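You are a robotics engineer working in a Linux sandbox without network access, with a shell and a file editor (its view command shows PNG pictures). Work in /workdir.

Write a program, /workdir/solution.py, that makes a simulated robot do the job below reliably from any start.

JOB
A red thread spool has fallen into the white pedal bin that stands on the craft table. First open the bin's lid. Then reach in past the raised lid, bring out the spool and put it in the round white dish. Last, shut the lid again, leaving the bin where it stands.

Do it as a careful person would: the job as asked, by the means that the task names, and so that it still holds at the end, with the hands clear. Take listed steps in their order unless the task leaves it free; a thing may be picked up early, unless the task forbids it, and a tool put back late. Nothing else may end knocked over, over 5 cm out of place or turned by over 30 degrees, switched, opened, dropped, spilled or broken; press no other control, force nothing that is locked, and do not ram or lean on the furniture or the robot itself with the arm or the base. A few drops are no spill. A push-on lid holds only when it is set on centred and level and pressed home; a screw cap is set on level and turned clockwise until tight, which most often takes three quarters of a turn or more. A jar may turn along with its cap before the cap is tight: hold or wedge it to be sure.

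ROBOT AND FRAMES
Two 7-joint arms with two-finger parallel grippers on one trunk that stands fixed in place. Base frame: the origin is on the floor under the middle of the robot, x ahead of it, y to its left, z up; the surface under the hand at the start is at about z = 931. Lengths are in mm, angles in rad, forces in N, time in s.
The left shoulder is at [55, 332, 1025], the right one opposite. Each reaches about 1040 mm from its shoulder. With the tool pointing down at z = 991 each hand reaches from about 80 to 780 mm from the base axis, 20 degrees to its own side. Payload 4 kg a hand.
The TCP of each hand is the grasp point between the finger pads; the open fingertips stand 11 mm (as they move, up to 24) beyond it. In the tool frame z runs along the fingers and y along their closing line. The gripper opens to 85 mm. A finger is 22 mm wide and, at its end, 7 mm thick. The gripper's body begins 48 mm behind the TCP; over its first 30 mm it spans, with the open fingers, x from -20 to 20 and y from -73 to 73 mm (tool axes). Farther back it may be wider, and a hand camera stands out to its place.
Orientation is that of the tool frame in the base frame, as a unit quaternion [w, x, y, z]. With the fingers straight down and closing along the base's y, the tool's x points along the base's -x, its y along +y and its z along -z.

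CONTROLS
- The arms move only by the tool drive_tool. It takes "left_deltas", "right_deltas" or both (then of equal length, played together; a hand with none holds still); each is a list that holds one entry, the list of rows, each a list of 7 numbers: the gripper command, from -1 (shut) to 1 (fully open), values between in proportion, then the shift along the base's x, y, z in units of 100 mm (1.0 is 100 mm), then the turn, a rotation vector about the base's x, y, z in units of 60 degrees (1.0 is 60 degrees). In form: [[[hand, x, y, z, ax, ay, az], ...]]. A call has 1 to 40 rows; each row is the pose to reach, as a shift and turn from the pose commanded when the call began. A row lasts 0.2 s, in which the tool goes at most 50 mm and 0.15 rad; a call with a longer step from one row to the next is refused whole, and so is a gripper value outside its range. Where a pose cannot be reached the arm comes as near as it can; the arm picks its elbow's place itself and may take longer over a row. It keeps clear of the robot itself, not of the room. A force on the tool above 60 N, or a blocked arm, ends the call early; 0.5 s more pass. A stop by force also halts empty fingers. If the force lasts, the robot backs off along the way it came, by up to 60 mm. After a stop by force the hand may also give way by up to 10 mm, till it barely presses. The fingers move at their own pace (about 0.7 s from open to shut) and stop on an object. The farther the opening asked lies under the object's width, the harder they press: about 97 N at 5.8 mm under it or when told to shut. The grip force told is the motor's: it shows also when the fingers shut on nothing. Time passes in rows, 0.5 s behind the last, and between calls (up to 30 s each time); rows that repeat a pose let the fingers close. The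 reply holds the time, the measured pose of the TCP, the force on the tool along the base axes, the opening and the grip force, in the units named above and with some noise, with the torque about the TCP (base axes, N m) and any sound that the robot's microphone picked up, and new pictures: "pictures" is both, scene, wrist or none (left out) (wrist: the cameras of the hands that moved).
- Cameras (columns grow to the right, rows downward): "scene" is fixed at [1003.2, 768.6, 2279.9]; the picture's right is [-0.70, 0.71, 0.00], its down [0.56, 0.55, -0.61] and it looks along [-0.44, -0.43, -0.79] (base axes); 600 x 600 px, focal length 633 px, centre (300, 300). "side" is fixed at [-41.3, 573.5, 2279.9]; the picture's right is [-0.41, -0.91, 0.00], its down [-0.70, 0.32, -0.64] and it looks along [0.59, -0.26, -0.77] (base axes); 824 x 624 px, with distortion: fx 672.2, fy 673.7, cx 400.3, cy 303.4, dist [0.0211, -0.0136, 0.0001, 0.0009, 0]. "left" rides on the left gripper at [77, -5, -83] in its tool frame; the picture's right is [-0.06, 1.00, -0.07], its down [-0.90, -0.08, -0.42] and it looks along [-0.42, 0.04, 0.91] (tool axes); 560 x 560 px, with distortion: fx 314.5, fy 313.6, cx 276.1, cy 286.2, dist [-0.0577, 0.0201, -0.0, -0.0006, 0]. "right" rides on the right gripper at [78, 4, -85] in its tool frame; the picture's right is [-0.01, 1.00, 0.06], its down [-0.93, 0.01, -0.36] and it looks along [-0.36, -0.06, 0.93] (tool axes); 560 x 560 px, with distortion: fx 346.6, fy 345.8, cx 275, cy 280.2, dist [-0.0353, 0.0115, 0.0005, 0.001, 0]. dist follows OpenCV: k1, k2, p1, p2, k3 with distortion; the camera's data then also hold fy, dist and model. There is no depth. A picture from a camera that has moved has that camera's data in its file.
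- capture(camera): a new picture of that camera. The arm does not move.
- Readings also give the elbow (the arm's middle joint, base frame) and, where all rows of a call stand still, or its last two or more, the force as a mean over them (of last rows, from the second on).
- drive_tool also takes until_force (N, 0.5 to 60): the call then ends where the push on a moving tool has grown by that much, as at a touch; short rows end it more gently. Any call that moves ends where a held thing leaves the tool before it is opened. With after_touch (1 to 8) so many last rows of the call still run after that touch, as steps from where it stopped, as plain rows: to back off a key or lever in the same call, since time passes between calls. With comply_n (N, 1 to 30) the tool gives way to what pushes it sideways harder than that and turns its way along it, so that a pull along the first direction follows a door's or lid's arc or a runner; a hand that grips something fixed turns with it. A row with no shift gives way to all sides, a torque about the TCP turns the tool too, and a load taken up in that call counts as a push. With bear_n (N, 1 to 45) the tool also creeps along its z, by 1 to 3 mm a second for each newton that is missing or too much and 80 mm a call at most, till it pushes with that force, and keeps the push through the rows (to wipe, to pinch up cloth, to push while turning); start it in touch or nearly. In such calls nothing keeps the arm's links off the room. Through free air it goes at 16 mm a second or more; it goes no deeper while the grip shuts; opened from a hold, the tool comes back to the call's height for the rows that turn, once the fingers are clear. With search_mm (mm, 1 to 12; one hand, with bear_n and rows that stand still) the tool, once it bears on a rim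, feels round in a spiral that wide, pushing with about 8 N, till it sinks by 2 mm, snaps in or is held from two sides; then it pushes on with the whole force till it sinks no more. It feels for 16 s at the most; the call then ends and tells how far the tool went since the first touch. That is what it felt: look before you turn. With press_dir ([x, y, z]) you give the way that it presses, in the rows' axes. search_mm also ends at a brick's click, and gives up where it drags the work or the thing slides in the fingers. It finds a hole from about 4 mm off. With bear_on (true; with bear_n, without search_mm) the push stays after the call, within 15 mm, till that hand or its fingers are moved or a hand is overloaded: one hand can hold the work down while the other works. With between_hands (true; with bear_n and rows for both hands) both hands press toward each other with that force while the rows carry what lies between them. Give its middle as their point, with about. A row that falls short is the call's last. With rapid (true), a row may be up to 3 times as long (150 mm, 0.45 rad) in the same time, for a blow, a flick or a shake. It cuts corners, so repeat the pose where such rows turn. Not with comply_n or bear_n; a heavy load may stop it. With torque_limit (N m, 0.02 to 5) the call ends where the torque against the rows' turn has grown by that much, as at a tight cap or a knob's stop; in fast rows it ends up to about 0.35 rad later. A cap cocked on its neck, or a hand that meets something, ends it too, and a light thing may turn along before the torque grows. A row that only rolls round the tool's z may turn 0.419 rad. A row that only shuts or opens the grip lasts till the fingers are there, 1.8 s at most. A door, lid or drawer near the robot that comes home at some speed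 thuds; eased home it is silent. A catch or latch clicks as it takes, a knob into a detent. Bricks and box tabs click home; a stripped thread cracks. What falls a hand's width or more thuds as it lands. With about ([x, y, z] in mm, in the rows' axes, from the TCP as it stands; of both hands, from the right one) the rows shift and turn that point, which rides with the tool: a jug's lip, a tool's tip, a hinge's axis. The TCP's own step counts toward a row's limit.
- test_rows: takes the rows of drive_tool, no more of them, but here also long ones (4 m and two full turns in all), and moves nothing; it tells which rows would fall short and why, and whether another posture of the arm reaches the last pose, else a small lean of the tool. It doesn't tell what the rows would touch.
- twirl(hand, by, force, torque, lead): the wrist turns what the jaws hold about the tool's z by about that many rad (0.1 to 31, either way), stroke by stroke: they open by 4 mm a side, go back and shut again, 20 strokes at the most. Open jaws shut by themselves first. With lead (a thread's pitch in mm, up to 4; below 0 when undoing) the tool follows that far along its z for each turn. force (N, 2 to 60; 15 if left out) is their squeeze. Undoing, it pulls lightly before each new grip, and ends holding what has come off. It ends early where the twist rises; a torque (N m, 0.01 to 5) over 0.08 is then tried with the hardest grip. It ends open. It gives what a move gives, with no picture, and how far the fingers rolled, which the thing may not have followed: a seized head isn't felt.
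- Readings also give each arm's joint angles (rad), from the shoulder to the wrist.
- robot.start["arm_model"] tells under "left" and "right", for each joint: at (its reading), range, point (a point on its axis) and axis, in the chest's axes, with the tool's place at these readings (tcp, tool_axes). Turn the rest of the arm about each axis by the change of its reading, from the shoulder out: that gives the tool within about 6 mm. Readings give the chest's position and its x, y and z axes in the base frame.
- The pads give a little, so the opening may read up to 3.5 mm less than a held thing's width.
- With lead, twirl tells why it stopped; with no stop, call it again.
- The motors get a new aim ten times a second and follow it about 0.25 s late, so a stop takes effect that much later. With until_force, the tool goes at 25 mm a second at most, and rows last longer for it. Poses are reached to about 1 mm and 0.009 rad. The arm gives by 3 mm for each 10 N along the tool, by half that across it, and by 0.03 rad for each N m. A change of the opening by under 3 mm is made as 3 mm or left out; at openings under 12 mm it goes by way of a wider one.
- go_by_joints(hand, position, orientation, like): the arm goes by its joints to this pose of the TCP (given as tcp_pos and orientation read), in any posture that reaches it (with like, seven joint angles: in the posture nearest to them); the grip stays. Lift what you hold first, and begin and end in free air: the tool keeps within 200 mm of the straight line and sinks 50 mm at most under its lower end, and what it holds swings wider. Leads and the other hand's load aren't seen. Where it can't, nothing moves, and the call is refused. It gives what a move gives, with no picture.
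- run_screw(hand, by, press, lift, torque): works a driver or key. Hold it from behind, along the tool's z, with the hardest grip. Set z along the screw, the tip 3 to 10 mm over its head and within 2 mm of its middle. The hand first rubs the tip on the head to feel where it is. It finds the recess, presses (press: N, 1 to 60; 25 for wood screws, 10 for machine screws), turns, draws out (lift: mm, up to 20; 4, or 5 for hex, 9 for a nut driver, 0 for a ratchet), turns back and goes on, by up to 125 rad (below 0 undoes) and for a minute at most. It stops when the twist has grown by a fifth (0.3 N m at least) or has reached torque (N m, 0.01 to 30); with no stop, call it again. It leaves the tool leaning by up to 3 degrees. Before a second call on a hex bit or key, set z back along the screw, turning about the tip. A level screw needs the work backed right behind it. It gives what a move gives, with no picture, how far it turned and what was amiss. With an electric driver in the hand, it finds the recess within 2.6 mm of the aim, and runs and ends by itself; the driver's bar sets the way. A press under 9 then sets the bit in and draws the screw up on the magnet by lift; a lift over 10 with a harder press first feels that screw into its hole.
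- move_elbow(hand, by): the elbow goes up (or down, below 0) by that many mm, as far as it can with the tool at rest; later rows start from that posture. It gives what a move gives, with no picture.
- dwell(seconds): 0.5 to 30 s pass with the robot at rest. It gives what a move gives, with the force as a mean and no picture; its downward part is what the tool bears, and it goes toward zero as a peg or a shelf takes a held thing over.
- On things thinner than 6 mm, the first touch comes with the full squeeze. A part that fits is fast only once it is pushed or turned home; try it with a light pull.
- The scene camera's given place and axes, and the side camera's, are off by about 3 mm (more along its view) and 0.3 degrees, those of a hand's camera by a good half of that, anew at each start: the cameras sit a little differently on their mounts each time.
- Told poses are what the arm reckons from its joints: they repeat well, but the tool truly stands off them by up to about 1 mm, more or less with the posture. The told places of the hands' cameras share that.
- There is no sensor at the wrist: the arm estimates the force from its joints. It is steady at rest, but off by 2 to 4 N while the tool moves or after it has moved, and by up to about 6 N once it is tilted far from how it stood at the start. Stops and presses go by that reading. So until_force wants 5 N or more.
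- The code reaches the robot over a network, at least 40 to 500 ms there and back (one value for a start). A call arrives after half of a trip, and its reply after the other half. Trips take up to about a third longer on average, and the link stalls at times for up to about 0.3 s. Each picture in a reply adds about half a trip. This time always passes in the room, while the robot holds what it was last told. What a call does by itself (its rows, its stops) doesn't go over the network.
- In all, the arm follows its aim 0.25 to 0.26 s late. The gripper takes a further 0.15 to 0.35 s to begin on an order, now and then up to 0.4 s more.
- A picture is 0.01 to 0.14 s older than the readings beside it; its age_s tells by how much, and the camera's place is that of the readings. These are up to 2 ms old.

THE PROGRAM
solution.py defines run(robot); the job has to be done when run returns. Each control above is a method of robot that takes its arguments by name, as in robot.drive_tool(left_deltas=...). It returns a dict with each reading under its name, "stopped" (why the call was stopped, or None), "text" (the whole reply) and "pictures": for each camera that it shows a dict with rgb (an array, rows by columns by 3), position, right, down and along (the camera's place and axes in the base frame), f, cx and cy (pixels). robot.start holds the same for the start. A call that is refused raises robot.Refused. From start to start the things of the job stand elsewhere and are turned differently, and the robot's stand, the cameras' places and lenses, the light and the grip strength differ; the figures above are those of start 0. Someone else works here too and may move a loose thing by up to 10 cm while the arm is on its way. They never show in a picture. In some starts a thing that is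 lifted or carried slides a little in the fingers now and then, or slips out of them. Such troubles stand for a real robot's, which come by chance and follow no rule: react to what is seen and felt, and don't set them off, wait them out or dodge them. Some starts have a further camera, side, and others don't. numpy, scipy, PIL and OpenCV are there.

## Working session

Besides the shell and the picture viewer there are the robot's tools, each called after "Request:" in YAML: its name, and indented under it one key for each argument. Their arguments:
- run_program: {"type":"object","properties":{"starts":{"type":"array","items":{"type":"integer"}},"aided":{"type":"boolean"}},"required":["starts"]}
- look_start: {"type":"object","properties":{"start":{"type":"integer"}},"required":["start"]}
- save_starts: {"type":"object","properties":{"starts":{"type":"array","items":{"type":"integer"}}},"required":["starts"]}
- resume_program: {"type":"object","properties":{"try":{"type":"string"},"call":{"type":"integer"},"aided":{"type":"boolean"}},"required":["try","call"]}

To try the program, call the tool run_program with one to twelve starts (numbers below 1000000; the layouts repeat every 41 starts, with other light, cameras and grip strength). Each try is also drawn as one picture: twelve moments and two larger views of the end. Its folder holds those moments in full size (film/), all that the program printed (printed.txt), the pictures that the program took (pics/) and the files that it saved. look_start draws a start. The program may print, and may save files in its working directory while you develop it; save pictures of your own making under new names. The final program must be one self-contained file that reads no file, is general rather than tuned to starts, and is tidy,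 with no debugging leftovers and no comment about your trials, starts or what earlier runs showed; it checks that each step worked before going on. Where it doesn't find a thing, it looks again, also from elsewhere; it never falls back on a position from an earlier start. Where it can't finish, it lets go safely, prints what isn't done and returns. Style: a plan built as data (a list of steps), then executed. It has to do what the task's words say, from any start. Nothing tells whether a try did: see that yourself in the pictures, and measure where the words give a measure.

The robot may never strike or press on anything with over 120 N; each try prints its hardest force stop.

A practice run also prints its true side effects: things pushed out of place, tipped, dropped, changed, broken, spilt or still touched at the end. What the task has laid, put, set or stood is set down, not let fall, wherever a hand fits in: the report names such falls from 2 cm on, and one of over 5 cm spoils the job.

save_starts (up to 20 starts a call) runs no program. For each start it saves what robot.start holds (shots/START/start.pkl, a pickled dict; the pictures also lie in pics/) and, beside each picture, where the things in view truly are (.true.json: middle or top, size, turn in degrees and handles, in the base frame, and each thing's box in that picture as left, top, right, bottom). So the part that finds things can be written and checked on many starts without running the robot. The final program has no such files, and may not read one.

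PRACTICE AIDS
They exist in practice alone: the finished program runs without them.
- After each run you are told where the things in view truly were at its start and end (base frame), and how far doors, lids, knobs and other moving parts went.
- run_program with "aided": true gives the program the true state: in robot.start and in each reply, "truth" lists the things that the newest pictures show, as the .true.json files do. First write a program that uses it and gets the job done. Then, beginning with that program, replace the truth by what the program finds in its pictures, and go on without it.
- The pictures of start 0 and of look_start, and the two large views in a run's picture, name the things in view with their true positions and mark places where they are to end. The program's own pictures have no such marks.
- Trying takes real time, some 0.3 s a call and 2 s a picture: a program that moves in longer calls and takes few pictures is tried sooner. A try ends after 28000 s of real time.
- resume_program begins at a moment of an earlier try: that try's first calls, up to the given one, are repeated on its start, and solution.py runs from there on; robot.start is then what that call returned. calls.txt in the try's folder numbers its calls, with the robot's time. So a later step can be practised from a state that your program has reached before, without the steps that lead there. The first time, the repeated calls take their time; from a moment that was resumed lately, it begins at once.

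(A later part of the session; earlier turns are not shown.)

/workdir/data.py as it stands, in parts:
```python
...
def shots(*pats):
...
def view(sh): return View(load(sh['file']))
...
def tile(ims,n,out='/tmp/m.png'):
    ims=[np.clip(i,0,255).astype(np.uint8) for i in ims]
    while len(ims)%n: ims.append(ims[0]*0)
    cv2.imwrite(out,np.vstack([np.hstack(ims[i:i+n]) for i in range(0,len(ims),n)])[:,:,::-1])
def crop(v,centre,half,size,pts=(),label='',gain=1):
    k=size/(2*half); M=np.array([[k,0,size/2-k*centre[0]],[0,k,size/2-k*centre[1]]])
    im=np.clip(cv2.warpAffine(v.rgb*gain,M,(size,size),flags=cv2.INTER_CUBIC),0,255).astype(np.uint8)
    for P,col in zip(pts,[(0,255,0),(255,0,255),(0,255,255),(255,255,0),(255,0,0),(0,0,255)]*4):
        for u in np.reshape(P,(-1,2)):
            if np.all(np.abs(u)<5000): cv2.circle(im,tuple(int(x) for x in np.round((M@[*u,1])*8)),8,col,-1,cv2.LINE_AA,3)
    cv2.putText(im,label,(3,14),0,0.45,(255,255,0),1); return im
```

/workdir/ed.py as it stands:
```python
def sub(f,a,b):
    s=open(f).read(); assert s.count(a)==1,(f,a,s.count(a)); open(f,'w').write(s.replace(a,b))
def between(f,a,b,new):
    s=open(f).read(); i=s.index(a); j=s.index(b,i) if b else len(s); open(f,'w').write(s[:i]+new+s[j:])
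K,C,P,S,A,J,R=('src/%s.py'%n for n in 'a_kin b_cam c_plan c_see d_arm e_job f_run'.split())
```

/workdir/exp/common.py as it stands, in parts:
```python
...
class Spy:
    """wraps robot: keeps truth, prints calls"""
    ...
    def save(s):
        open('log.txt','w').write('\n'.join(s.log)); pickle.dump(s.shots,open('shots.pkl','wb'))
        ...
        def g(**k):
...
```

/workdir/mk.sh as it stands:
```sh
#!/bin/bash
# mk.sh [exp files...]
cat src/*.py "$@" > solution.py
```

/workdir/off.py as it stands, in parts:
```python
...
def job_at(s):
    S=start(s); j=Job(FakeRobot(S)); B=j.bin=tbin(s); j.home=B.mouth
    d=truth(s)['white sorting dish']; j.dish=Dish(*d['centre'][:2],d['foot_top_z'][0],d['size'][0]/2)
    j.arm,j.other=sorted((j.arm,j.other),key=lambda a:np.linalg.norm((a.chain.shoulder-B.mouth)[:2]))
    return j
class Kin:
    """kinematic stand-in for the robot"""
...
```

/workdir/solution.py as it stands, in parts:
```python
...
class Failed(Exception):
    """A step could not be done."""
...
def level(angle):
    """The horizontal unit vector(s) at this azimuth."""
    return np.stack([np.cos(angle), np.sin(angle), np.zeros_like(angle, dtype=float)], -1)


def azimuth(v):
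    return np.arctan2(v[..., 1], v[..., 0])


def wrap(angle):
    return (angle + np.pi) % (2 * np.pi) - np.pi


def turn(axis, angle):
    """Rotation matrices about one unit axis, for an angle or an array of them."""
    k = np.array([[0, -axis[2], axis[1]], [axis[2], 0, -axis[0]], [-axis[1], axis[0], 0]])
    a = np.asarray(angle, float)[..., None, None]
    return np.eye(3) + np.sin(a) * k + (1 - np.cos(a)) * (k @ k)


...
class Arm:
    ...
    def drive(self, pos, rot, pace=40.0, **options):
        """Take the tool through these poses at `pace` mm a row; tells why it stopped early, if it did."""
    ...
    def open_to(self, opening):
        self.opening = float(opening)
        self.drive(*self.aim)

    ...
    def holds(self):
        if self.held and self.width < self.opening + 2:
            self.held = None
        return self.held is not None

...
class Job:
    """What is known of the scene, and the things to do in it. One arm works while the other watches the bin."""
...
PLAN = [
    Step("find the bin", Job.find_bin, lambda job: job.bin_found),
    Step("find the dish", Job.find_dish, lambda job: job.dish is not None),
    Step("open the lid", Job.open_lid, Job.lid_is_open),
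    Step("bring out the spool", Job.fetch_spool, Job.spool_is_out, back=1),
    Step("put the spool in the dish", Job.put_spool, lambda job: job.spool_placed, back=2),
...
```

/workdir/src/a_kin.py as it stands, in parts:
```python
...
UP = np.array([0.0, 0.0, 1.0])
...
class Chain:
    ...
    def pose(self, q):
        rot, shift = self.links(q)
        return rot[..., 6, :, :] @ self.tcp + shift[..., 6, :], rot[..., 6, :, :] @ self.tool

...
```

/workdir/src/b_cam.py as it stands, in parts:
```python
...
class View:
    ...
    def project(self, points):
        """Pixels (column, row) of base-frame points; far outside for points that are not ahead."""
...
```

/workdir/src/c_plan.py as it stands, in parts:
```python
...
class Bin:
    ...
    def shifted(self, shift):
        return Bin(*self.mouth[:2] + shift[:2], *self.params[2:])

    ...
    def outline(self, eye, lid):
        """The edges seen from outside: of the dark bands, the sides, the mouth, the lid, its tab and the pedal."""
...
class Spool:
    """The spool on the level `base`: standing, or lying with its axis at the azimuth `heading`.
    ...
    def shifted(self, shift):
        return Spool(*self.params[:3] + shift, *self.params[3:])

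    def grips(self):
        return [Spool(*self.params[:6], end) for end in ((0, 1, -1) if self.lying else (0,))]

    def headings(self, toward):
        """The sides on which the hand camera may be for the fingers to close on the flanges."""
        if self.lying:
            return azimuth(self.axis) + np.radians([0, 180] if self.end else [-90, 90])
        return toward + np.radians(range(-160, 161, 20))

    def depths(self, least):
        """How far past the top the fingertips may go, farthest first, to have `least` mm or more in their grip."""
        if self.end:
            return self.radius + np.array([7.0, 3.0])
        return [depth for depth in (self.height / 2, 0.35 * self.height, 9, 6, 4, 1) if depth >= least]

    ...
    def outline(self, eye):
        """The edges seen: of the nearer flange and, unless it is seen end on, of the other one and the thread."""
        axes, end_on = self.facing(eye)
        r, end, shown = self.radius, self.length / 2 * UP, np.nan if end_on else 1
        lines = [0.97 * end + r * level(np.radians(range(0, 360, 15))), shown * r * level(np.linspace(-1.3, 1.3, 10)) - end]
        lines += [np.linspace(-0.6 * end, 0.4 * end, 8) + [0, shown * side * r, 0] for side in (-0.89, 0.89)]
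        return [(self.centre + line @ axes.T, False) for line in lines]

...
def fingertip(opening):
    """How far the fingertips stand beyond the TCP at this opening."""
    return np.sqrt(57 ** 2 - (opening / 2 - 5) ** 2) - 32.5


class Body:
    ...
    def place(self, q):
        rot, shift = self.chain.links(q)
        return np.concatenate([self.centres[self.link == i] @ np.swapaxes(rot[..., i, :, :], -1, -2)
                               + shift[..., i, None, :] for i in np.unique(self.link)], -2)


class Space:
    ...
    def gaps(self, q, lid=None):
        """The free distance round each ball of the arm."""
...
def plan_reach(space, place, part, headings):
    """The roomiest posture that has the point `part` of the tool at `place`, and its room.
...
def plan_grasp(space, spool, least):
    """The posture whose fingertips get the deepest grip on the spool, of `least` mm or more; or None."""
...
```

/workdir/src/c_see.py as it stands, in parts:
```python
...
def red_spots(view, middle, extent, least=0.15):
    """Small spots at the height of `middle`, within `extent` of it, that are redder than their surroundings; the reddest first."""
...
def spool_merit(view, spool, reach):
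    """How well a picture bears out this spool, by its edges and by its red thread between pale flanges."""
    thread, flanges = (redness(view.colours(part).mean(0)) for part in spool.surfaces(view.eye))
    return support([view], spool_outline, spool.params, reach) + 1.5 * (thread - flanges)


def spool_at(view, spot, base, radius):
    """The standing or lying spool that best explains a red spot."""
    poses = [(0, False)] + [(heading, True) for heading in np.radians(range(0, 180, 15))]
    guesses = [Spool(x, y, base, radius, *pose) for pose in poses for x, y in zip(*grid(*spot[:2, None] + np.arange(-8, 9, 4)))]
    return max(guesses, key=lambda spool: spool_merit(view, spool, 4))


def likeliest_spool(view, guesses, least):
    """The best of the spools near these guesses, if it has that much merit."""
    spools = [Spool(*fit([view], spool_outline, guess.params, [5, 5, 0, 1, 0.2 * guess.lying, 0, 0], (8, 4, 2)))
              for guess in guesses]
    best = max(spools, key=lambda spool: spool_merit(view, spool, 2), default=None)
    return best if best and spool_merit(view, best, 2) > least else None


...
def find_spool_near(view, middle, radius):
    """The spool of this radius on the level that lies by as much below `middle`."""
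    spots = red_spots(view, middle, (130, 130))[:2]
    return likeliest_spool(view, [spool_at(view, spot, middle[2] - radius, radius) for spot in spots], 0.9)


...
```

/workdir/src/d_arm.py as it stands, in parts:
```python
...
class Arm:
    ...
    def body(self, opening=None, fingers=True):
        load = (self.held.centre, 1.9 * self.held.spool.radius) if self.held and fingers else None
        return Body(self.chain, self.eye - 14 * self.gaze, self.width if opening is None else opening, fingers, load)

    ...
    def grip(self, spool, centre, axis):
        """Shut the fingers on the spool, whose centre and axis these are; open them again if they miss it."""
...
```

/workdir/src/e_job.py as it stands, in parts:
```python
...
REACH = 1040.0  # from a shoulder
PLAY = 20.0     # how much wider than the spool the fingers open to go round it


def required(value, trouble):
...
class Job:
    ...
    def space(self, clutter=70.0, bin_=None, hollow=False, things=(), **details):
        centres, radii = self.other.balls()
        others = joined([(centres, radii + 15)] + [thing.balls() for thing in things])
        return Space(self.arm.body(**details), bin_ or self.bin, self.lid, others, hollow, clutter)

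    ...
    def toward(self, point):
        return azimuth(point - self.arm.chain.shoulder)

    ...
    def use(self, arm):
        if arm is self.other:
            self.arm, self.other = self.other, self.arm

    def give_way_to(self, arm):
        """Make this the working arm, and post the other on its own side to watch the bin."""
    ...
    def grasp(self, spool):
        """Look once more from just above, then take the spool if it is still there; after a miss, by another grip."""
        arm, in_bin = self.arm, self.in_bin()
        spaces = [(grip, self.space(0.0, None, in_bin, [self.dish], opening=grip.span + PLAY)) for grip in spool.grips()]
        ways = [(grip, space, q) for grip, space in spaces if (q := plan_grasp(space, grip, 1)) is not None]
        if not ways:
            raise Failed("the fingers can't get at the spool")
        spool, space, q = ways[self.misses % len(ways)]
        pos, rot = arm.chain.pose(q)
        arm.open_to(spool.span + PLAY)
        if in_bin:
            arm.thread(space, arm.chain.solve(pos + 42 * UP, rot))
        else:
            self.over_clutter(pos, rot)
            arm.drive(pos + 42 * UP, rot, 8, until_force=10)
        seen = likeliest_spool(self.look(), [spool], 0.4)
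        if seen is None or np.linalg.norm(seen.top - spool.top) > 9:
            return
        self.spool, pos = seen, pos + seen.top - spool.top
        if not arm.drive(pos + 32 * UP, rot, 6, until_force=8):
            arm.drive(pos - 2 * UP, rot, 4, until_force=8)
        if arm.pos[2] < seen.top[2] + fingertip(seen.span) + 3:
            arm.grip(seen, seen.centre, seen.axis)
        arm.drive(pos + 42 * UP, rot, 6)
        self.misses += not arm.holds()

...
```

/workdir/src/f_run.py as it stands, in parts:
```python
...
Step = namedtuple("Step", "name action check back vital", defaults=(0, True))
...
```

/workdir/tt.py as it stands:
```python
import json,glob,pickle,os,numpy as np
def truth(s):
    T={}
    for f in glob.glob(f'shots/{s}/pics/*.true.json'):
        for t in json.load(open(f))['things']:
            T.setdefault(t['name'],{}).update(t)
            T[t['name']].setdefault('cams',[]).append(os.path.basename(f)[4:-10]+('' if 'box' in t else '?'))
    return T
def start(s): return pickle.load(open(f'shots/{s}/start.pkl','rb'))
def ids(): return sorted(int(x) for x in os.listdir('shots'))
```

View /workdir/runs/033_start186/film.png

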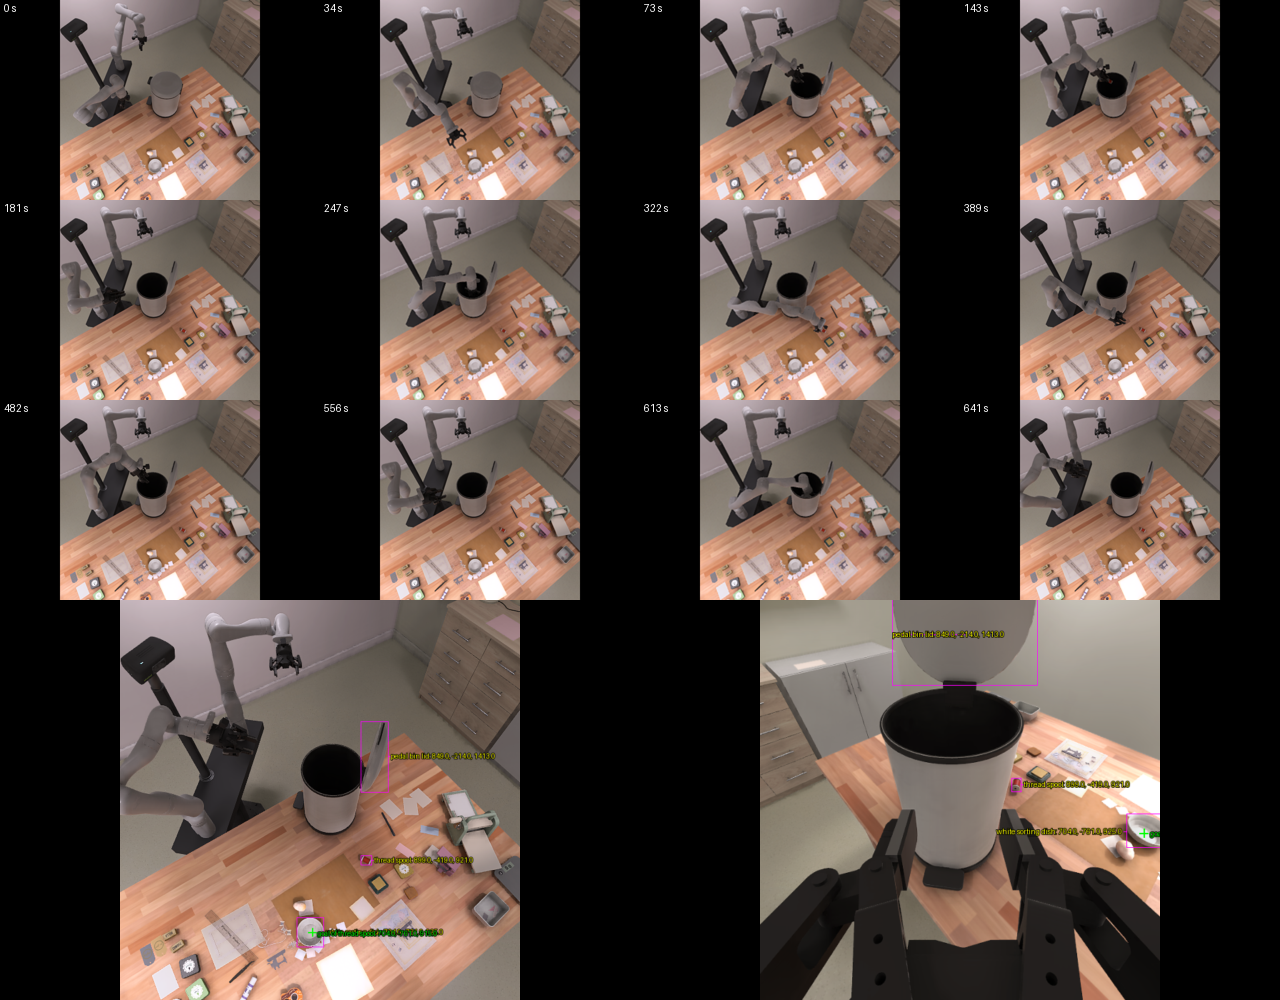

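```bash
cd /workdir && sed -n '44,54p' runs/033_start186/log.txt | sed -E 's/ q \[[^]]*\]//' | cut -c1-200; grep -E "grasp|heard" runs/033_start186/log.txt | sed -E 's/ q \[[^]]*\]//' | cut -c1-250; cat > /tmp/d186.py <<'E'
import sys; sys.path.insert(0,'/workdir')
from data import *
ims=[]
j=job_at(22); j.lid=1.64; print(j.bin.params); j.bin=j.bin.shifted(np.array([-90,-18,0]))
for sh in shots('033_start186'):
    if 'pick_up/' not in sh['tag'] or sh['cam']!='right': continue
    v=view(sh); r=13.2; spot=np.array([895,-420,j.bin.foot+r])
    spots=red_spots(v,spot,(130,130))[:2]
    sp=likeliest_spool(v,[spool_at(v,s,j.bin.foot,r) for s in spots],-9)
    print(sh['file'][-12:],np.round(spots)[:,:2].tolist(),'merit',spool_merit(v,sp,2).round(2),sp.params,[plan_grasp(j.space(0.0,None,False,[j.dish],opening=g.span+PLAY),g,1) is not None for g in sp.grips()])
    ims.append(crop(v,v.project(spot),90,300,[v.project(np.concatenate([l for l,_ in sp.outline(v.eye)])),v.project(np.array(spots))],sh['file'][-9:]))
tile(ims[:10],5)
E
python3 /tmp/d186.py
```

```text
44 capture right fetch_spool/fetch_from_bin/grasp
45 drive r 2 t 119.1 [ 574. -148. 1024.] F [-0.2, 0.5, 1.5] w 48.0  
46 drive r 9 t 121.5 [ 574. -148.  990.] F [-0.8, 1.0, 2.0] w 48.4  
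47 drive r 1 t 122.9 [ 574. -148.  991.] F [-0.5, 1.2, 1.8] w 26.7  
48 drive r 8 t 125.1 [ 574. -148. 1034.] F [-0.3, 0.7, 0.7] w 26.7  
49 drive r 17 t 132.3 [ 581. -221. 1137.] F [-0.8, -0.1, -1.3] w 26.7  
50 drive r 21 t 142.6 [ 552. -227. 1373.] F [-0.9, 2.1, -1.4] w 26.7  
51 go_by r  t 144.2 [ 633. -351. 1361.] F [0.3, 1.2, -0.2] w 26.7  
52 go_by r  t 146.2 [ 703. -660. 1142.] F [-4.3, -3.8, 11.9] w 15.2 stopped (right hand): the held thing left the tool; the commanded pose is now the measured one ['heard: thud']
53 capture scene measure_bin
54 capture left measure_bin
44 capture right fetch_spool/fetch_from_bin/grasp
52 go_by r  t 146.2 [ 703. -660. 1142.] F [-4.3, -3.8, 11.9] w 15.2 stopped (right hand): the held thing left the tool; the commanded pose is now the measured one ['heard: thud']
125 capture right fetch_spool/fetch_from_table/pick_up/grasp
[ 699.   -200.    126.5   906.   1282.      3.03]
cs/076_right [[919.0, -424.0]] merit 1.25 [ 908.58 -426.48  906.     13.46    2.76    1.      0.  ] [False, False, False]
cs/079_right [[907.0, -432.0]] merit 1.33 [ 907.27 -426.7   906.     13.4     2.77    1.      0.  ] [False, False, False]
cs/089_right [[907.0, -432.0]] merit 1.33 [ 907.29 -426.43  906.     12.64    2.8     1.      0.  ] [False, False, False]
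cs/094_right [[905.0, -432.0]] merit 1.36 [ 906.18 -425.75  906.     12.61    2.78    1.      0.  ] [False, False, False]
cs/107_right [[905.0, -430.0]] merit 1.44 [ 907.66 -426.1   906.     13.4     2.77    1.      0.  ] [False, False, False]
cs/148_right [[905.0, -430.0]] merit 1.39 [ 907.59 -425.95  906.     13.41    2.78    1.      0.  ] [False, False, False]
cs/153_right [[909.0, -426.0]] merit 1.5 [ 905.81 -426.36  906.     13.42    2.77    1.      0.  ] [False, False, False]
cs/160_right [[901.0, -426.0]] merit 1.35 [ 901.03 -420.91  906.     13.45    2.82    1.      0.  ] [False, True, False]
cs/169_right [[901.0, -426.0]] merit 1.44 [ 901.56 -420.48  906.     13.41    2.82    1.      0.  ] [False, True, False]
cs/174_right [[901.0, -426.0]] merit 1.43 [ 901.52 -420.57  906.     13.38    2.82    1.      0.  ] [False, True, False]
cs/183_right [[901.0, -426.0]] merit 1.41 [ 901.52 -420.63  906.     13.41    2.82    1.      0.  ] [False, True, False]
cs/190_right [[901.0, -426.0]] merit 1.31 [ 901.08 -421.06  906.     13.49    2.81    1.      0.  ] [False, True, False]
cs/193_right [[901.0, -426.0]] merit 1.43 [ 901.31 -420.59  906.     13.41    2.82    1.      0.  ] [False, True, False]
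cs/201_right [[901.0, -426.0]] merit 1.45 [ 901.68 -420.49  906.     13.4     2.81    1.      0.  ] [False, True, False]
cs/207_right [[901.0, -426.0]] merit 1.4 [ 901.6  -420.59  906.     13.39    2.82    1.      0.  ] [False, True, False]
cs/215_right [[901.0, -426.0]] merit 1.4 [ 901.54 -420.65  906.     13.39    2.82    1.      0.  ] [False, True, False]
cs/252_right [[899.0, -426.0]] merit 1.39 [ 901.62 -420.68  906.     13.41    2.82    1.      0.  ] [False, True, False]
cs/260_right [[901.0, -426.0]] merit 1.43 [ 901.58 -420.58  906.     13.47    2.82    1.      0.  ] [False, True, False]
cs/265_right [[899.0, -426.0]] merit 1.41 [ 901.82 -420.69  906.     13.41    2.81    1.      0.  ] [False, True, False]
cs/273_right [[901.0, -426.0]] merit 1.4 [ 901.6  -420.46  906.     13.41    2.82    1.      0.  ] [False, True, False]
```

View /tmp/m.png

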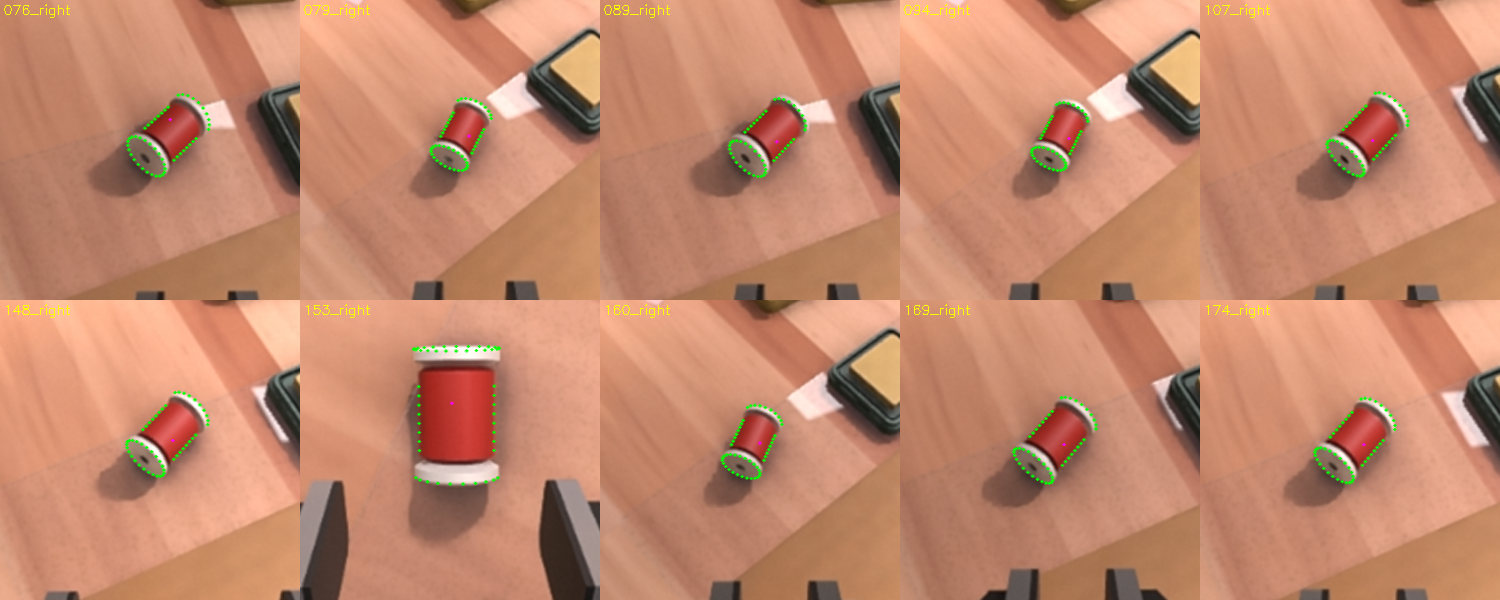

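```bash
cd /workdir && cat > /tmp/tf.py <<'E'
import sys; sys.path.insert(0,'/workdir')
from off import *
rng=np.random.default_rng(1); res=[]
for s in (0,2,5,7,9,12,16,22,26,28):
    j=job_at(s); j.robot=Kin(start(s))
    for a in j.arms: a.robot=j.robot
    j.give_way_to(j.arm); j.lid=1.64
    for k in range(14):
        p=j.bin.mouth+rng.uniform(0.3,1.1)*(j.dish.rim-j.bin.mouth)+rng.normal(0,110,3)
        if np.hypot(*(p-j.bin.mouth)[:2])<j.bin.radius+25 or np.hypot(*(p-j.dish.rim)[:2])<j.dish.radius+20: continue
        sp=Spool(p[0],p[1],j.bin.foot,0.108*j.bin.radius,rng.uniform(0,np.pi),True)
        row=[]
        for cl in (0,-4):
            row.append([plan_grasp(j.space(cl,None,False,[j.dish],opening=g.span+PLAY),g,1) is not None for g in sp.grips()])
        d=np.hypot(*(p-j.arm.chain.shoulder)[:2]); res.append((d,any(row[0]),any(row[1])))
        if not any(row[0]): print(s,int(j.bin.foot),'reach',int(d),'bin gap',int(np.hypot(*(p-j.bin.mouth)[:2])-j.bin.radius),'rel',int(np.degrees(sp.params[4]-j.toward(p))%180),np.array(row,int).tolist())
res=np.array(res); print(len(res),res[:,1:].mean(0))
E
time python3 /tmp/tf.py
```

```text
2 874 reach 685 bin gap 40 rel 144 [[0, 0, 0], [0, 0, 0]]
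5 781 reach 899 bin gap 285 rel 171 [[0, 0, 0], [0, 1, 0]]
7 871 reach 1062 bin gap 420 rel 157 [[0, 0, 0], [0, 0, 0]]
7 871 reach 677 bin gap 27 rel 59 [[0, 0, 0], [0, 0, 0]]
12 810 reach 847 bin gap 202 rel 46 [[0, 0, 0], [0, 1, 1]]
12 810 reach 847 bin gap 169 rel 98 [[0, 0, 0], [0, 0, 0]]
12 810 reach 824 bin gap 174 rel 0 [[0, 0, 0], [0, 1, 1]]
12 810 reach 874 bin gap 200 rel 105 [[0, 0, 0], [0, 0, 0]]
12 810 reach 1053 bin gap 433 rel 171 [[0, 0, 0], [0, 0, 0]]
12 810 reach 1018 bin gap 412 rel 107 [[0, 0, 0], [0, 0, 0]]
16 938 reach 923 bin gap 473 rel 154 [[0, 0, 0], [0, 1, 1]]
26 1007 reach 960 bin gap 457 rel 119 [[0, 0, 0], [0, 0, 0]]
26 1007 reach 777 bin gap 167 rel 10 [[0, 0, 0], [0, 1, 1]]
26 1007 reach 971 bin gap 424 rel 113 [[0, 0, 0], [0, 0, 0]]
26 1007 reach 982 bin gap 562 rel 78 [[0, 0, 0], [0, 0, 0]]
28 780 reach 902 bin gap 236 rel 0 [[0, 0, 0], [0, 0, 0]]
28 780 reach 713 bin gap 43 rel 42 [[0, 0, 0], [0, 0, 0]]
28 780 reach 847 bin gap 176 rel 85 [[0, 0, 0], [0, 0, 0]]
28 780 reach 963 bin gap 333 rel 2 [[0, 0, 0], [0, 0, 0]]
28 780 reach 708 bin gap 47 rel 14 [[0, 0, 0], [0, 0, 0]]
28 780 reach 838 bin gap 206 rel 67 [[0, 0, 0], [0, 0, 0]]
105 [0.8  0.85]
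real	0m7.069s
user	0m6.617s
sys	0m0.428s
```

```bash
cd /workdir && python3 - <<'E'
from ed import *
sub(J,'''self.space(0.0, None, in_bin, [self.dish], opening=grip.span + PLAY)''','''self.space(-GRAZE, None, in_bin, [self.dish], opening=grip.span + PLAY)''')
sub(J,'''PLAY = 20.0     # how much wider than the spool the fingers open to go round it
''','''PLAY = 20.0     # how much wider than the spool the fingers open to go round it
GRAZE = 6.0     # how much of the usual distance from the table the fingertips may use up for a grip
''')
E
cat > /tmp/d186b.py <<'E'
import sys; sys.path.insert(0,'/workdir')
from off import *
j=job_at(22); j.lid=1.64
for x in (901,908,930,950):
  sp=Spool(x,-426,906,13.4,2.77,1)
  for cl in (0,-4,-6):
    g=sp.grips()[1]; space=j.space(cl,None,False,[j.dish],opening=g.span+PLAY); out=[]
    for dp in g.depths(1):
        q,room=plan_reach(space,g.top-dp*UP,fingertip(g.span)*UP,g.headings(j.toward(g.centre)))
        out.append((round(float(room),1),None if q is None else np.round(j.arm.chain.pose(q)[1][2,1:],2).tolist()))
    print(x,cl,out)
E
python3 /tmp/d186b.py
```

```text
901 0 [(1.8, [-0.11, -0.92]), (5.8, [-0.11, -0.92])]
901 -4 [(5.8, [-0.11, -0.92]), (9.8, [-0.11, -0.92])]
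901 -6 [(7.8, [-0.11, -0.92]), (11.8, [-0.11, -0.92])]
908 0 [(1.2, [-0.12, -0.9]), (5.2, [-0.12, -0.9])]
908 -4 [(5.2, [-0.12, -0.9]), (9.2, [-0.12, -0.9])]
908 -6 [(7.2, [-0.12, -0.9]), (11.2, [-0.12, -0.9])]
930 0 [(0.1, [-0.15, -0.87]), (4.1, [-0.15, -0.87])]
930 -4 [(4.1, [-0.15, -0.87]), (8.1, [-0.15, -0.87])]
930 -6 [(6.1, [-0.15, -0.87]), (10.1, [-0.15, -0.87])]
950 0 [(0.4, [-0.12, -0.86]), (3.0, [-0.17, -0.84])]
950 -4 [(4.4, [-0.12, -0.86]), (7.0, [-0.17, -0.84])]
950 -6 [(6.4, [-0.12, -0.86]), (9.0, [-0.17, -0.84])]
```

```bash
cd /workdir && grep -A1 "right.*pick_up/look_at" runs/033_start186/log.txt | grep -v "^--" | grep -v "pick_up/look_at" | cut -c1-60; cat > /tmp/d186c.py <<'E'
import sys; sys.path.insert(0,'/workdir')
from off import *
j=job_at(22); j.lid=1.64; j.bin=j.bin.shifted(np.array([-90,-18,0]))
for x,y,h in ((901,-420.6,2.82),(907,-426,2.77),(912,-426,2.77)):
    sp=Spool(x,y,906,13.4,h,1)
    g=sp.grips()[1]; space=j.space(-6,None,False,[j.dish],opening=g.span+PLAY); out=[]
    for dp in g.depths(1):
        q,room=plan_reach(space,g.top-dp*UP,fingertip(g.span)*UP,g.headings(j.toward(g.centre)))
        gp=space.gaps(q); i=gp.argmin()
        print(x,dp,round(float(room),1),q,space.body.link[i],space.body.place(q)[i],space.body.radii[i])
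print(j.bin.params,j.bin.hinge)
E
python3 /tmp/d186c.py
```

```text
60 capture scene fetch_spool/fetch_from_table/search
63 go_by r  t 159.7 [ 688. -413. 1285.] F [0.0, 1.3, -1.0] w
71 go_by r  t 180.5 [ 404. -377. 1356.] F [-0.6, 1.2, -0.8] 
76 go_by r  t 191.9 [ 403. -377. 1356.] F [-0.2, 0.5, -1.7] 
87 drive r 1 t 217.0 [ 758. -473. 1065.] F [-0.2, 1.2, 0.5] 
122 drive r 1 t 313.4 [ 760. -474. 1064.] F [-0.2, 0.7, -0.9
133 go_by r  t 337.7 [ 683. -411. 1290.] F [1.0, 0.5, -1.7] 
141 go_by r  t 357.8 [ 403. -378. 1356.] F [-0.7, 1.2, -1.4]
146 go_by l  t 369.6 [ 340.  209. 1463.] F [-0.6, -1.5, -0.7
154 capture scene measure_bin
161 capture scene fetch_spool/fetch_from_table/search
164 go_by r  t 395.1 [ 650. -363. 1341.] F [-1.1, 1.4, -1.0]
172 go_by r  t 414.2 [ 402. -378. 1356.] F [-2.1, 0.9, -1.9]
177 go_by l  t 425.8 [ 339.  208. 1463.] F [-0.5, -0.5, -0.3
185 drive r 1 t 438.3 [ 754. -468. 1063.] F [-0.5, 0.6, -1.4
220 go_by r  t 536.7 [ 663. -368. 1342.] F [0.5, 0.0, -1.2] 
228 go_by r  t 555.9 [ 402. -377. 1356.] F [-1.6, 2.4, -0.2]
232 go_by l  t 566.7 [ 339.  208. 1461.] F [-0.8, -0.9, -0.1
240 capture scene measure_bin
901 20.4 6.3 [-0.14  1.13 -0.    0.41 -0.09  1.2  -0.2 ] 6 [ 866.31 -438.1   910.85] 4.5
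901 16.4 10.3 [-0.14  1.13 -0.    0.39 -0.09  1.21 -0.2 ] 6 [ 866.31 -438.1   914.85] 4.5
907 20.4 5.9 [-0.14  1.17 -0.    0.3  -0.09  1.25 -0.25] 6 [ 871.49 -441.73  910.42] 4.5
907 16.4 9.4 [-0.14  1.11 -0.    0.45 -0.1   1.14 -0.25] 6 [ 871.43 -441.63  913.87] 4.5
912 20.4 5.4 [-0.14  1.14 -0.    0.4  -0.1   1.16 -0.25] 6 [ 876.43 -441.63  909.86] 4.5
912 16.4 9.4 [-0.14  1.14 -0.    0.38 -0.1   1.18 -0.25] 6 [ 876.43 -441.63  913.86] 4.5
[ 609.   -218.    126.5   906.   1282.      3.03] [ 734.74 -231.81 1286.  ]
```

```bash
cd /workdir && cat > exp/drop3.py <<'E'

# practice only: lets the spool fall once beside the dish, to exercise the recovery
_run=run; _carry=Job.carry_to
def carry(self,*a):
    if not hasattr(self,'dropped'):
        self.dropped=True; arm=self.arm; o=arm.opening
        d=self.dish.foot-arm.chain.shoulder; side=np.sign(wrap(self.toward(self.bin.mouth)-azimuth(d)))
        out=_carry(self,arm.chain.shoulder+turn(UP,side*0.17)@d-25*level(azimuth(d)))
        arm.drive(out[0]+70*UP,out[1],10); arm.open_to(o+20); arm.open_to(o); arm.holds()
        raise Failed('practice drop')
    return _carry(self,*a)
Job.carry_to=carry
def run(robot):
    import traceback
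    spy=Spy(robot,False); del PLAN[5:]
    type(spy).tag=property(lambda s:'/'.join(f.name for f in traceback.extract_stack() if f.name not in('g','<lambda>','look','overview','run','attempt','<module>','main','_run_module_as_main','_run_code'))[-70:])
    try: _run(spy)
    finally: spy.save()
E
./mk.sh exp/common.py exp/drop3.py && python3 -c "import solution" && grep -c GRAZE solution.py
```

```text
2
```

Request:
run_program:
  starts: [166,170,174,180,192,167]
  aided: true

```text
start 166: the program ran to its end; ended at 201 s after 83 calls; force stops 0; side effects: none; picture: runs/034_start166/film.png
truly, at the start (base frame, mm): pedal bin lid middle [602.0, 436.0, 1234.0], turned to -0.0 degrees (shut 0.0, open 94.0); white sorting dish middle [863.0, 218.0, 891.0], turned 19.0 degrees; pedal middle [577.0, 288.0, 912.0], turned to -0.0 degrees (shut 0.0, open 6.0); pedal bin middle [602.0, 437.0, 1045.0], turned -9.0 degrees; hello stamp middle [734.0, -409.0, 886.0], turned -90.0 degrees
truly, at the end (base frame, mm): pedal bin lid middle [627.0, 583.0, 1345.0], turned to 94.0 degrees (shut 0.0, open 94.0); thread spool middle [861.0, 218.0, 898.0], turned 91.0 degrees; white sorting dish middle [863.0, 218.0, 891.0], turned 19.0 degrees; pedal middle [577.0, 288.0, 912.0], turned to -0.0 degrees (shut 0.0, open 6.0); egg-shaped blending sponge middle [908.0, 98.0, 894.0]; small square card middle [922.0, 116.0, 875.0], turned -112.0 degrees; pedal bin middle [602.0, 437.0, 1045.0], turned -9.0 degrees; brown craft sheet middle [948.0, 193.0, 875.0], turned -86.0 degrees; blue thread bobbin middle [927.0, 0.0, 876.0], turned -125.0 degrees; white twine middle [892.0, -62.0, 878.0]; pink thread bobbin middle [952.0, -4.0, 877.0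], turned -72.0 degrees; clear table mat middle [1011.0, 189.0, 874.0], turned -87.0 degrees; grey thread bobbin middle [972.0, 9.0, 876.0], turned -119.0 degrees; black word cut-out middle [1034.0, 73.0, 875.0], turned -87.0 degrees; large square card middle [1025.0, 304.0, 875.0], turned -89.0 degrees; pink flowered swatch middle [1065.0, 162.0, 876.0], turned -42.0 degrees
truly, parts that move: pedal bin lid turns from 0 (shut) to 94 (open) degrees: -0 at the start, -0 to 94 on the way, 94 at the end; pedal turns from 0 (shut) to 6 (open) degrees: -0 at the start, -0 to -0 on the way, -0 at the end
put the spool in the dish: practice drop
The job is done.

start 170: the program ran to its end; ended at 193 s after 72 calls; force stops 0; side effects: none; picture: runs/034_start170/film.png
truly, at the start (base frame, mm): pedal bin lid middle [615.0, 311.0, 1162.0], turned to -0.0 degrees (shut 0.0, open 94.0); white sorting dish middle [906.0, 95.0, 829.0], turned -96.0 degrees; pedal bin middle [615.0, 312.0, 977.0], turned -32.0 degrees; pedal middle [540.0, 192.0, 849.0], turned to -0.0 degrees (shut 0.0, open 6.0); hello stamp middle [631.0, -533.0, 823.0], turned -98.0 degrees
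truly, at the end (base frame, mm): pedal bin lid middle [689.0, 430.0, 1265.0], turned to 94.0 degrees (shut 0.0, open 94.0); thread spool middle [907.0, 96.0, 829.0], turned 174.0 degrees; white sorting dish middle [905.0, 96.0, 829.0], turned -96.0 degrees; egg-shaped blending sponge middle [874.0, -58.0, 831.0]; small square card middle [891.0, -42.0, 812.0], turned -121.0 degrees; brown craft sheet middle [925.0, 39.0, 812.0], turned -95.0 degrees; pedal middle [540.0, 192.0, 849.0], turned to -0.0 degrees (shut 0.0, open 6.0); pedal bin middle [615.0, 312.0, 977.0], turned -32.0 degrees; clear table mat middle [989.0, 17.0, 811.0], turned -95.0 degrees; blue thread bobbin middle [879.0, -157.0, 813.0], turned -133.0 degrees; pink thread bobbin middle [903.0, -164.0, 814.0], turned -80.0 degrees; large square card middle [1019.0, 129.0, 812.0], turned -97.0 degrees; grey thread bobbin middle [925.0, -155.0, 813.0], turned -127.0 degrees; black word cut-out middle [995.0, -100.0, 813.0], turned -95.0 degrees; lilac flowered swatch middle [1044.0, 25.0, 813.0], turned -112.0 degrees; pink flowered swatch middle [1038.0, -16.0, 813.0], turned -50.0 degrees
truly, parts that move: pedal bin lid turns from 0 (shut) to 94 (open) degrees: -0 at the start, -0 to 94 on the way, 94 at the end; pedal turns from 0 (shut) to 6 (open) degrees: -0 at the start, -0 to -0 on the way, -0 at the end
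put the spool in the dish: practice drop
The job is done.

start 174: the program ran to its end; ended at 179 s after 74 calls; force stops 0; side effects: none; picture: runs/034_start174/film.png
truly, at the start (base frame, mm): pedal bin lid middle [607.0, 326.0, 1233.0], turned to -0.0 degrees (shut 0.0, open 94.0); white sorting dish middle [907.0, 119.0, 891.0], turned -115.0 degrees; pedal bin middle [608.0, 327.0, 1043.0], turned -25.0 degrees; pedal middle [545.0, 189.0, 911.0], turned to -0.0 degrees (shut 0.0, open 6.0); hello stamp middle [596.0, -587.0, 885.0], turned -100.0 degrees
truly, at the end (base frame, mm): pedal bin lid middle [668.0, 457.0, 1346.0], turned to 91.4 degrees (shut 0.0, open 94.0); thread spool middle [903.0, 120.0, 892.0], turned -86.0 degrees; white sorting dish middle [898.0, 119.0, 891.0], turned -117.0 degrees; pedal middle [545.0, 189.0, 911.0], turned to -0.0 degrees (shut 0.0, open 6.0); brown craft sheet middle [925.0, 14.0, 873.0], turned -97.0 degrees; egg-shaped blending sponge middle [868.0, -88.0, 894.0]; small square card middle [886.0, -71.0, 874.0], turned -122.0 degrees; pedal bin middle [608.0, 327.0, 1043.0], turned -25.0 degrees; clear table mat middle [993.0, -11.0, 872.0], turned -96.0 degrees; large square card middle [1029.0, 106.0, 874.0], turned -98.0 degrees; blue thread bobbin middle [871.0, -193.0, 874.0], turned -135.0 degrees; yellow ink pad middle [1024.0, 254.0, 882.0], turned -96.0 degrees; lilac flowered swatch middle [1054.0, -4.0, 874.0], turned -113.0 degrees; pink thread bobbin middle [896.0, -202.0, 875.0], turned -82.0 degrees; pink flowered swatch middle [1046.0, -48.0, 874.0], turned -52.0 degrees; grey thread bobbin middle [920.0, -192.0, 875.0], turned -129.0 degrees
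truly, parts that move: pedal bin lid turns from 0 (shut) to 94 (open) degrees: -0 at the start, -0 to 91.4 on the way, 91.4 at the end; pedal turns from 0 (shut) to 6 (open) degrees: -0 at the start, -0 to -0 on the way, -0 at the end
put the spool in the dish: practice drop
The job is done.

start 180: the program ran to its end; ended at 224 s after 92 calls; force stops 0; side effects: none; picture: runs/034_start180/film.png
truly, at the start (base frame, mm): pedal bin lid middle [380.0, 656.0, 1332.0], turned to -0.0 degrees (shut 0.0, open 94.0); white sorting dish middle [832.0, 361.0, 956.0], turned -80.0 degrees; pedal bin middle [380.0, 657.0, 1125.0], turned -23.0 degrees; pedal middle [317.0, 510.0, 980.0], turned to -0.0 degrees (shut 0.0, open 6.0); hello stamp middle [557.0, -241.0, 951.0], turned -88.0 degrees; brown powdered gift tag middle [578.0, -300.0, 938.0], turned -83.0 degrees; grey powdered gift tag middle [587.0, -353.0, 938.0], turned -87.0 degrees; thanks stamp middle [619.0, -225.0, 951.0], turned -81.0 degrees; watercolour card middle [721.0, -314.0, 938.0], turned -85.0 degrees; heat tool switch middle [695.0, -530.0, 984.0], turned to -12.0 degrees (shut -12.0, open 12.0); black ink pad lid middle [717.0, -205.0, 953.0], turned -96.0 degrees; black ink pad middle [717.0, -205.0, 947.0], turned -96.0 degrees; black fine-liner pen middle [470.0, 905.0, 943.0], turned -106.0 degrees; embossing heat tool middle [715.0, -528.0, 962.0], turned -175.0 degrees
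truly, at the end (base frame, mm): pedal bin lid middle [443.0, 803.0, 1450.0], turned to 94.0 degrees (shut 0.0, open 94.0); thread spool middle [836.0, 360.0, 964.0], turned -41.0 degrees; white sorting dish middle [832.0, 361.0, 956.0], turned -80.0 degrees; egg-shaped blending sponge middle [727.0, 315.0, 960.0]; small square card middle [741.0, 336.0, 939.0], turned -110.0 degrees; brown craft sheet middle [762.0, 429.0, 939.0], turned 95.0 degrees; blue thread bobbin middle [751.0, 210.0, 940.0], turned -123.0 degrees; pink thread bobbin middle [778.0, 207.0, 941.0], turned -70.0 degrees; clear table mat middle [835.0, 418.0, 938.0], turned -85.0 degrees; grey thread bobbin middle [799.0, 221.0, 941.0], turned -117.0 degrees; black word cut-out middle [864.0, 294.0, 940.0], turned -85.0 degrees; white twine middle [775.0, 164.0, 942.0]; white word cut-out middle [854.0, 219.0, 939.0], turned -101.0 degrees; pink flowered swatch middle [895.0, 391.0, 940.0], turned -40.0 degrees; grey checked swatch middle [902.0, 349.0, 940.0], turned -104.0 degrees; lilac flowered swatch middle [893.0, 437.0, 940.0], turned -102.0 degrees
truly, parts that move: pedal bin lid turns from 0 (shut) to 94 (open) degrees: -0 at the start, -0 to 94 on the way, 94 at the end; pedal turns from 0 (shut) to 6 (open) degrees: -0 at the start, -0 to -0 on the way, -0 at the end; heat tool switch turns from -12 (shut) to 12 (open) degrees: -12 at the start, -12 to -12 on the way, -12 at the end
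put the spool in the dish: practice drop
The job is done.

start 192: the program ran to its end; ended at 620 s after 236 calls; force stops 0; side effects: none; picture: runs/034_start192/film.png
truly, at the start (base frame, mm): pedal bin lid middle [606.0, 444.0, 1122.0], turned to -0.0 degrees (shut 0.0, open 94.0); white sorting dish middle [911.0, 238.0, 796.0], turned 112.0 degrees; pedal middle [516.0, 343.0, 817.0], turned to -0.0 degrees (shut 0.0, open 6.0); pedal bin middle [607.0, 444.0, 943.0], turned -42.0 degrees
truly, at the end (base frame, mm): pedal bin lid middle [697.0, 545.0, 1222.0], turned to 94.0 degrees (shut 0.0, open 94.0); thread spool middle [878.0, 412.0, 793.0], turned -165.0 degrees; white sorting dish middle [911.0, 238.0, 796.0], turned 112.0 degrees
truly, parts that move: pedal bin lid turns from 0 (shut) to 94 (open) degrees: -0 at the start, -0 to 94 on the way, 94 at the end; pedal turns from 0 (shut) to 6 (open) degrees: -0 at the start, -0 to -0 on the way, -0 at the end
put the spool in the dish: practice drop
Not done: bring out the spool; put the spool in the dish

start 167: the program ran to its end; ended at 215 s after 77 calls; force stops 0; side effects: none; picture: runs/034_start167/film.png
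truly, at the start (base frame, mm): pedal bin lid middle [654.0, -133.0, 1155.0], turned to -0.0 degrees (shut 0.0, open 94.0); white sorting dish middle [746.0, -447.0, 814.0], turned 8.0 degrees; pedal middle [531.0, -218.0, 835.0], turned to 0.0 degrees (shut 0.0, open 6.0); pedal bin middle [654.0, -133.0, 967.0], turned -56.0 degrees
truly, at the end (base frame, mm): pedal bin lid middle [776.0, -49.0, 1266.0], turned to 94.0 degrees (shut 0.0, open 94.0); thread spool middle [745.0, -446.0, 821.0], turned -142.0 degrees; white sorting dish middle [746.0, -447.0, 814.0], turned 8.0 degrees; egg-shaped blending sponge middle [620.0, -589.0, 817.0]; small square card middle [643.0, -586.0, 798.0], turned -159.0 degrees; brown craft sheet middle [722.0, -550.0, 798.0], turned -136.0 degrees; blue thread bobbin middle [564.0, -667.0, 799.0], turned -172.0 degrees; grey thread bobbin middle [600.0, -694.0, 799.0], turned -166.0 degrees; clear table mat middle [754.0, -600.0, 797.0], turned -133.0 degrees; white twine middle [498.0, -692.0, 800.0]; black word cut-out middle [687.0, -694.0, 799.0], turned -134.0 degrees; white word cut-out middle [631.0, -732.0, 798.0], turned -150.0 degrees; pink flowered swatch middle [771.0, -657.0, 799.0], turned -89.0 degrees; grey checked swatch middle [747.0, -687.0, 799.0], turned -153.0 degrees; lilac flowered swatch middle [801.0, -628.0, 799.0], turned -150.0 degrees; pedal middle [531.0, -218.0, 832.0], turned to 0.9 degrees (shut 0.0, open 6.0)
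truly, parts that move: pedal bin lid turns from 0 (shut) to 94 (open) degrees: -0 at the start, -0 to 94 on the way, 94 at the end; pedal turns from 0 (shut) to 6 (open) degrees: 0 at the start, 0 to 0.9 on the way, 0.9 at the end
put the spool in the dish: practice drop
The job is done.
```

```bash
cd /workdir && cat > /tmp/d192.py <<'E'
import sys; sys.path.insert(0,'/workdir')
from data import *
j=job_at(28); j.lid=1.64
sh=[s for s in shots('034_start192') if 'pick_up/' in s['tag']]
print(len(sh),set(s['tag'][-20:] for s in sh))
v=view(sh[0]); sp=find_spool_near(v,np.array([878,412,793.]),12); print(sp.params)
for arm in j.arms:
  j.use(arm)
  for g in sp.grips():
    space=j.space(-6,None,False,[j.dish],opening=g.span+PLAY)
    q,room=plan_reach(space,g.top-g.depths(1)[0]*UP,fingertip(g.span)*UP,g.headings(j.toward(g.centre)))
    if q is None: print(arm.name,g.end,'no posture'); continue
    i=space.gaps(q).argmin(); print(arm.name,g.end,round(room),'link',space.body.link[i],space.body.place(q)[i])
E
python3 /tmp/d192.py
cat > exp/blind.py <<'E'

# practice only: the first scene pictures show nothing, to exercise the search
_run=run; _over=Job.overview
def over(self):
    v=_over(self); self.first_view.rgb[:]=128
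    if not self.bin_found and self.bin is None or (self.bin_found and self.dish is None and not hasattr(self,'once') and not setattr(self,'once',1)): v.rgb[:]=128+np.random.default_rng(0).normal(0,3,v.rgb.shape)
    return v
Job.overview=over
def run(robot):
    import traceback
    spy=Spy(robot,False); del PLAN[2:]
    PLAN.append(Step('tell',lambda j:print(j.bin.params,j.dish.foot,j.dish.radius),lambda j:True))
    type(spy).tag=property(lambda s:'/'.join(f.name for f in traceback.extract_stack() if f.name not in('g','<lambda>','look','overview','run','attempt','<module>','main','_run_module_as_main','_run_code'))[-70:])
    try: _run(spy)
    finally: spy.save()
E
./mk.sh exp/common.py exp/blind.py && python3 -c "import solution"
```

```text
18 {'able/pick_up/look_at'}
[880.95 411.81 781.    12.04   1.82   1.     0.  ]
left 0 -13 link 3 [ 626.66  313.4  1120.6 ]
left 1 no posture
left -1 no posture
right 0 no posture
right 1 no posture
right -1 no posture
```

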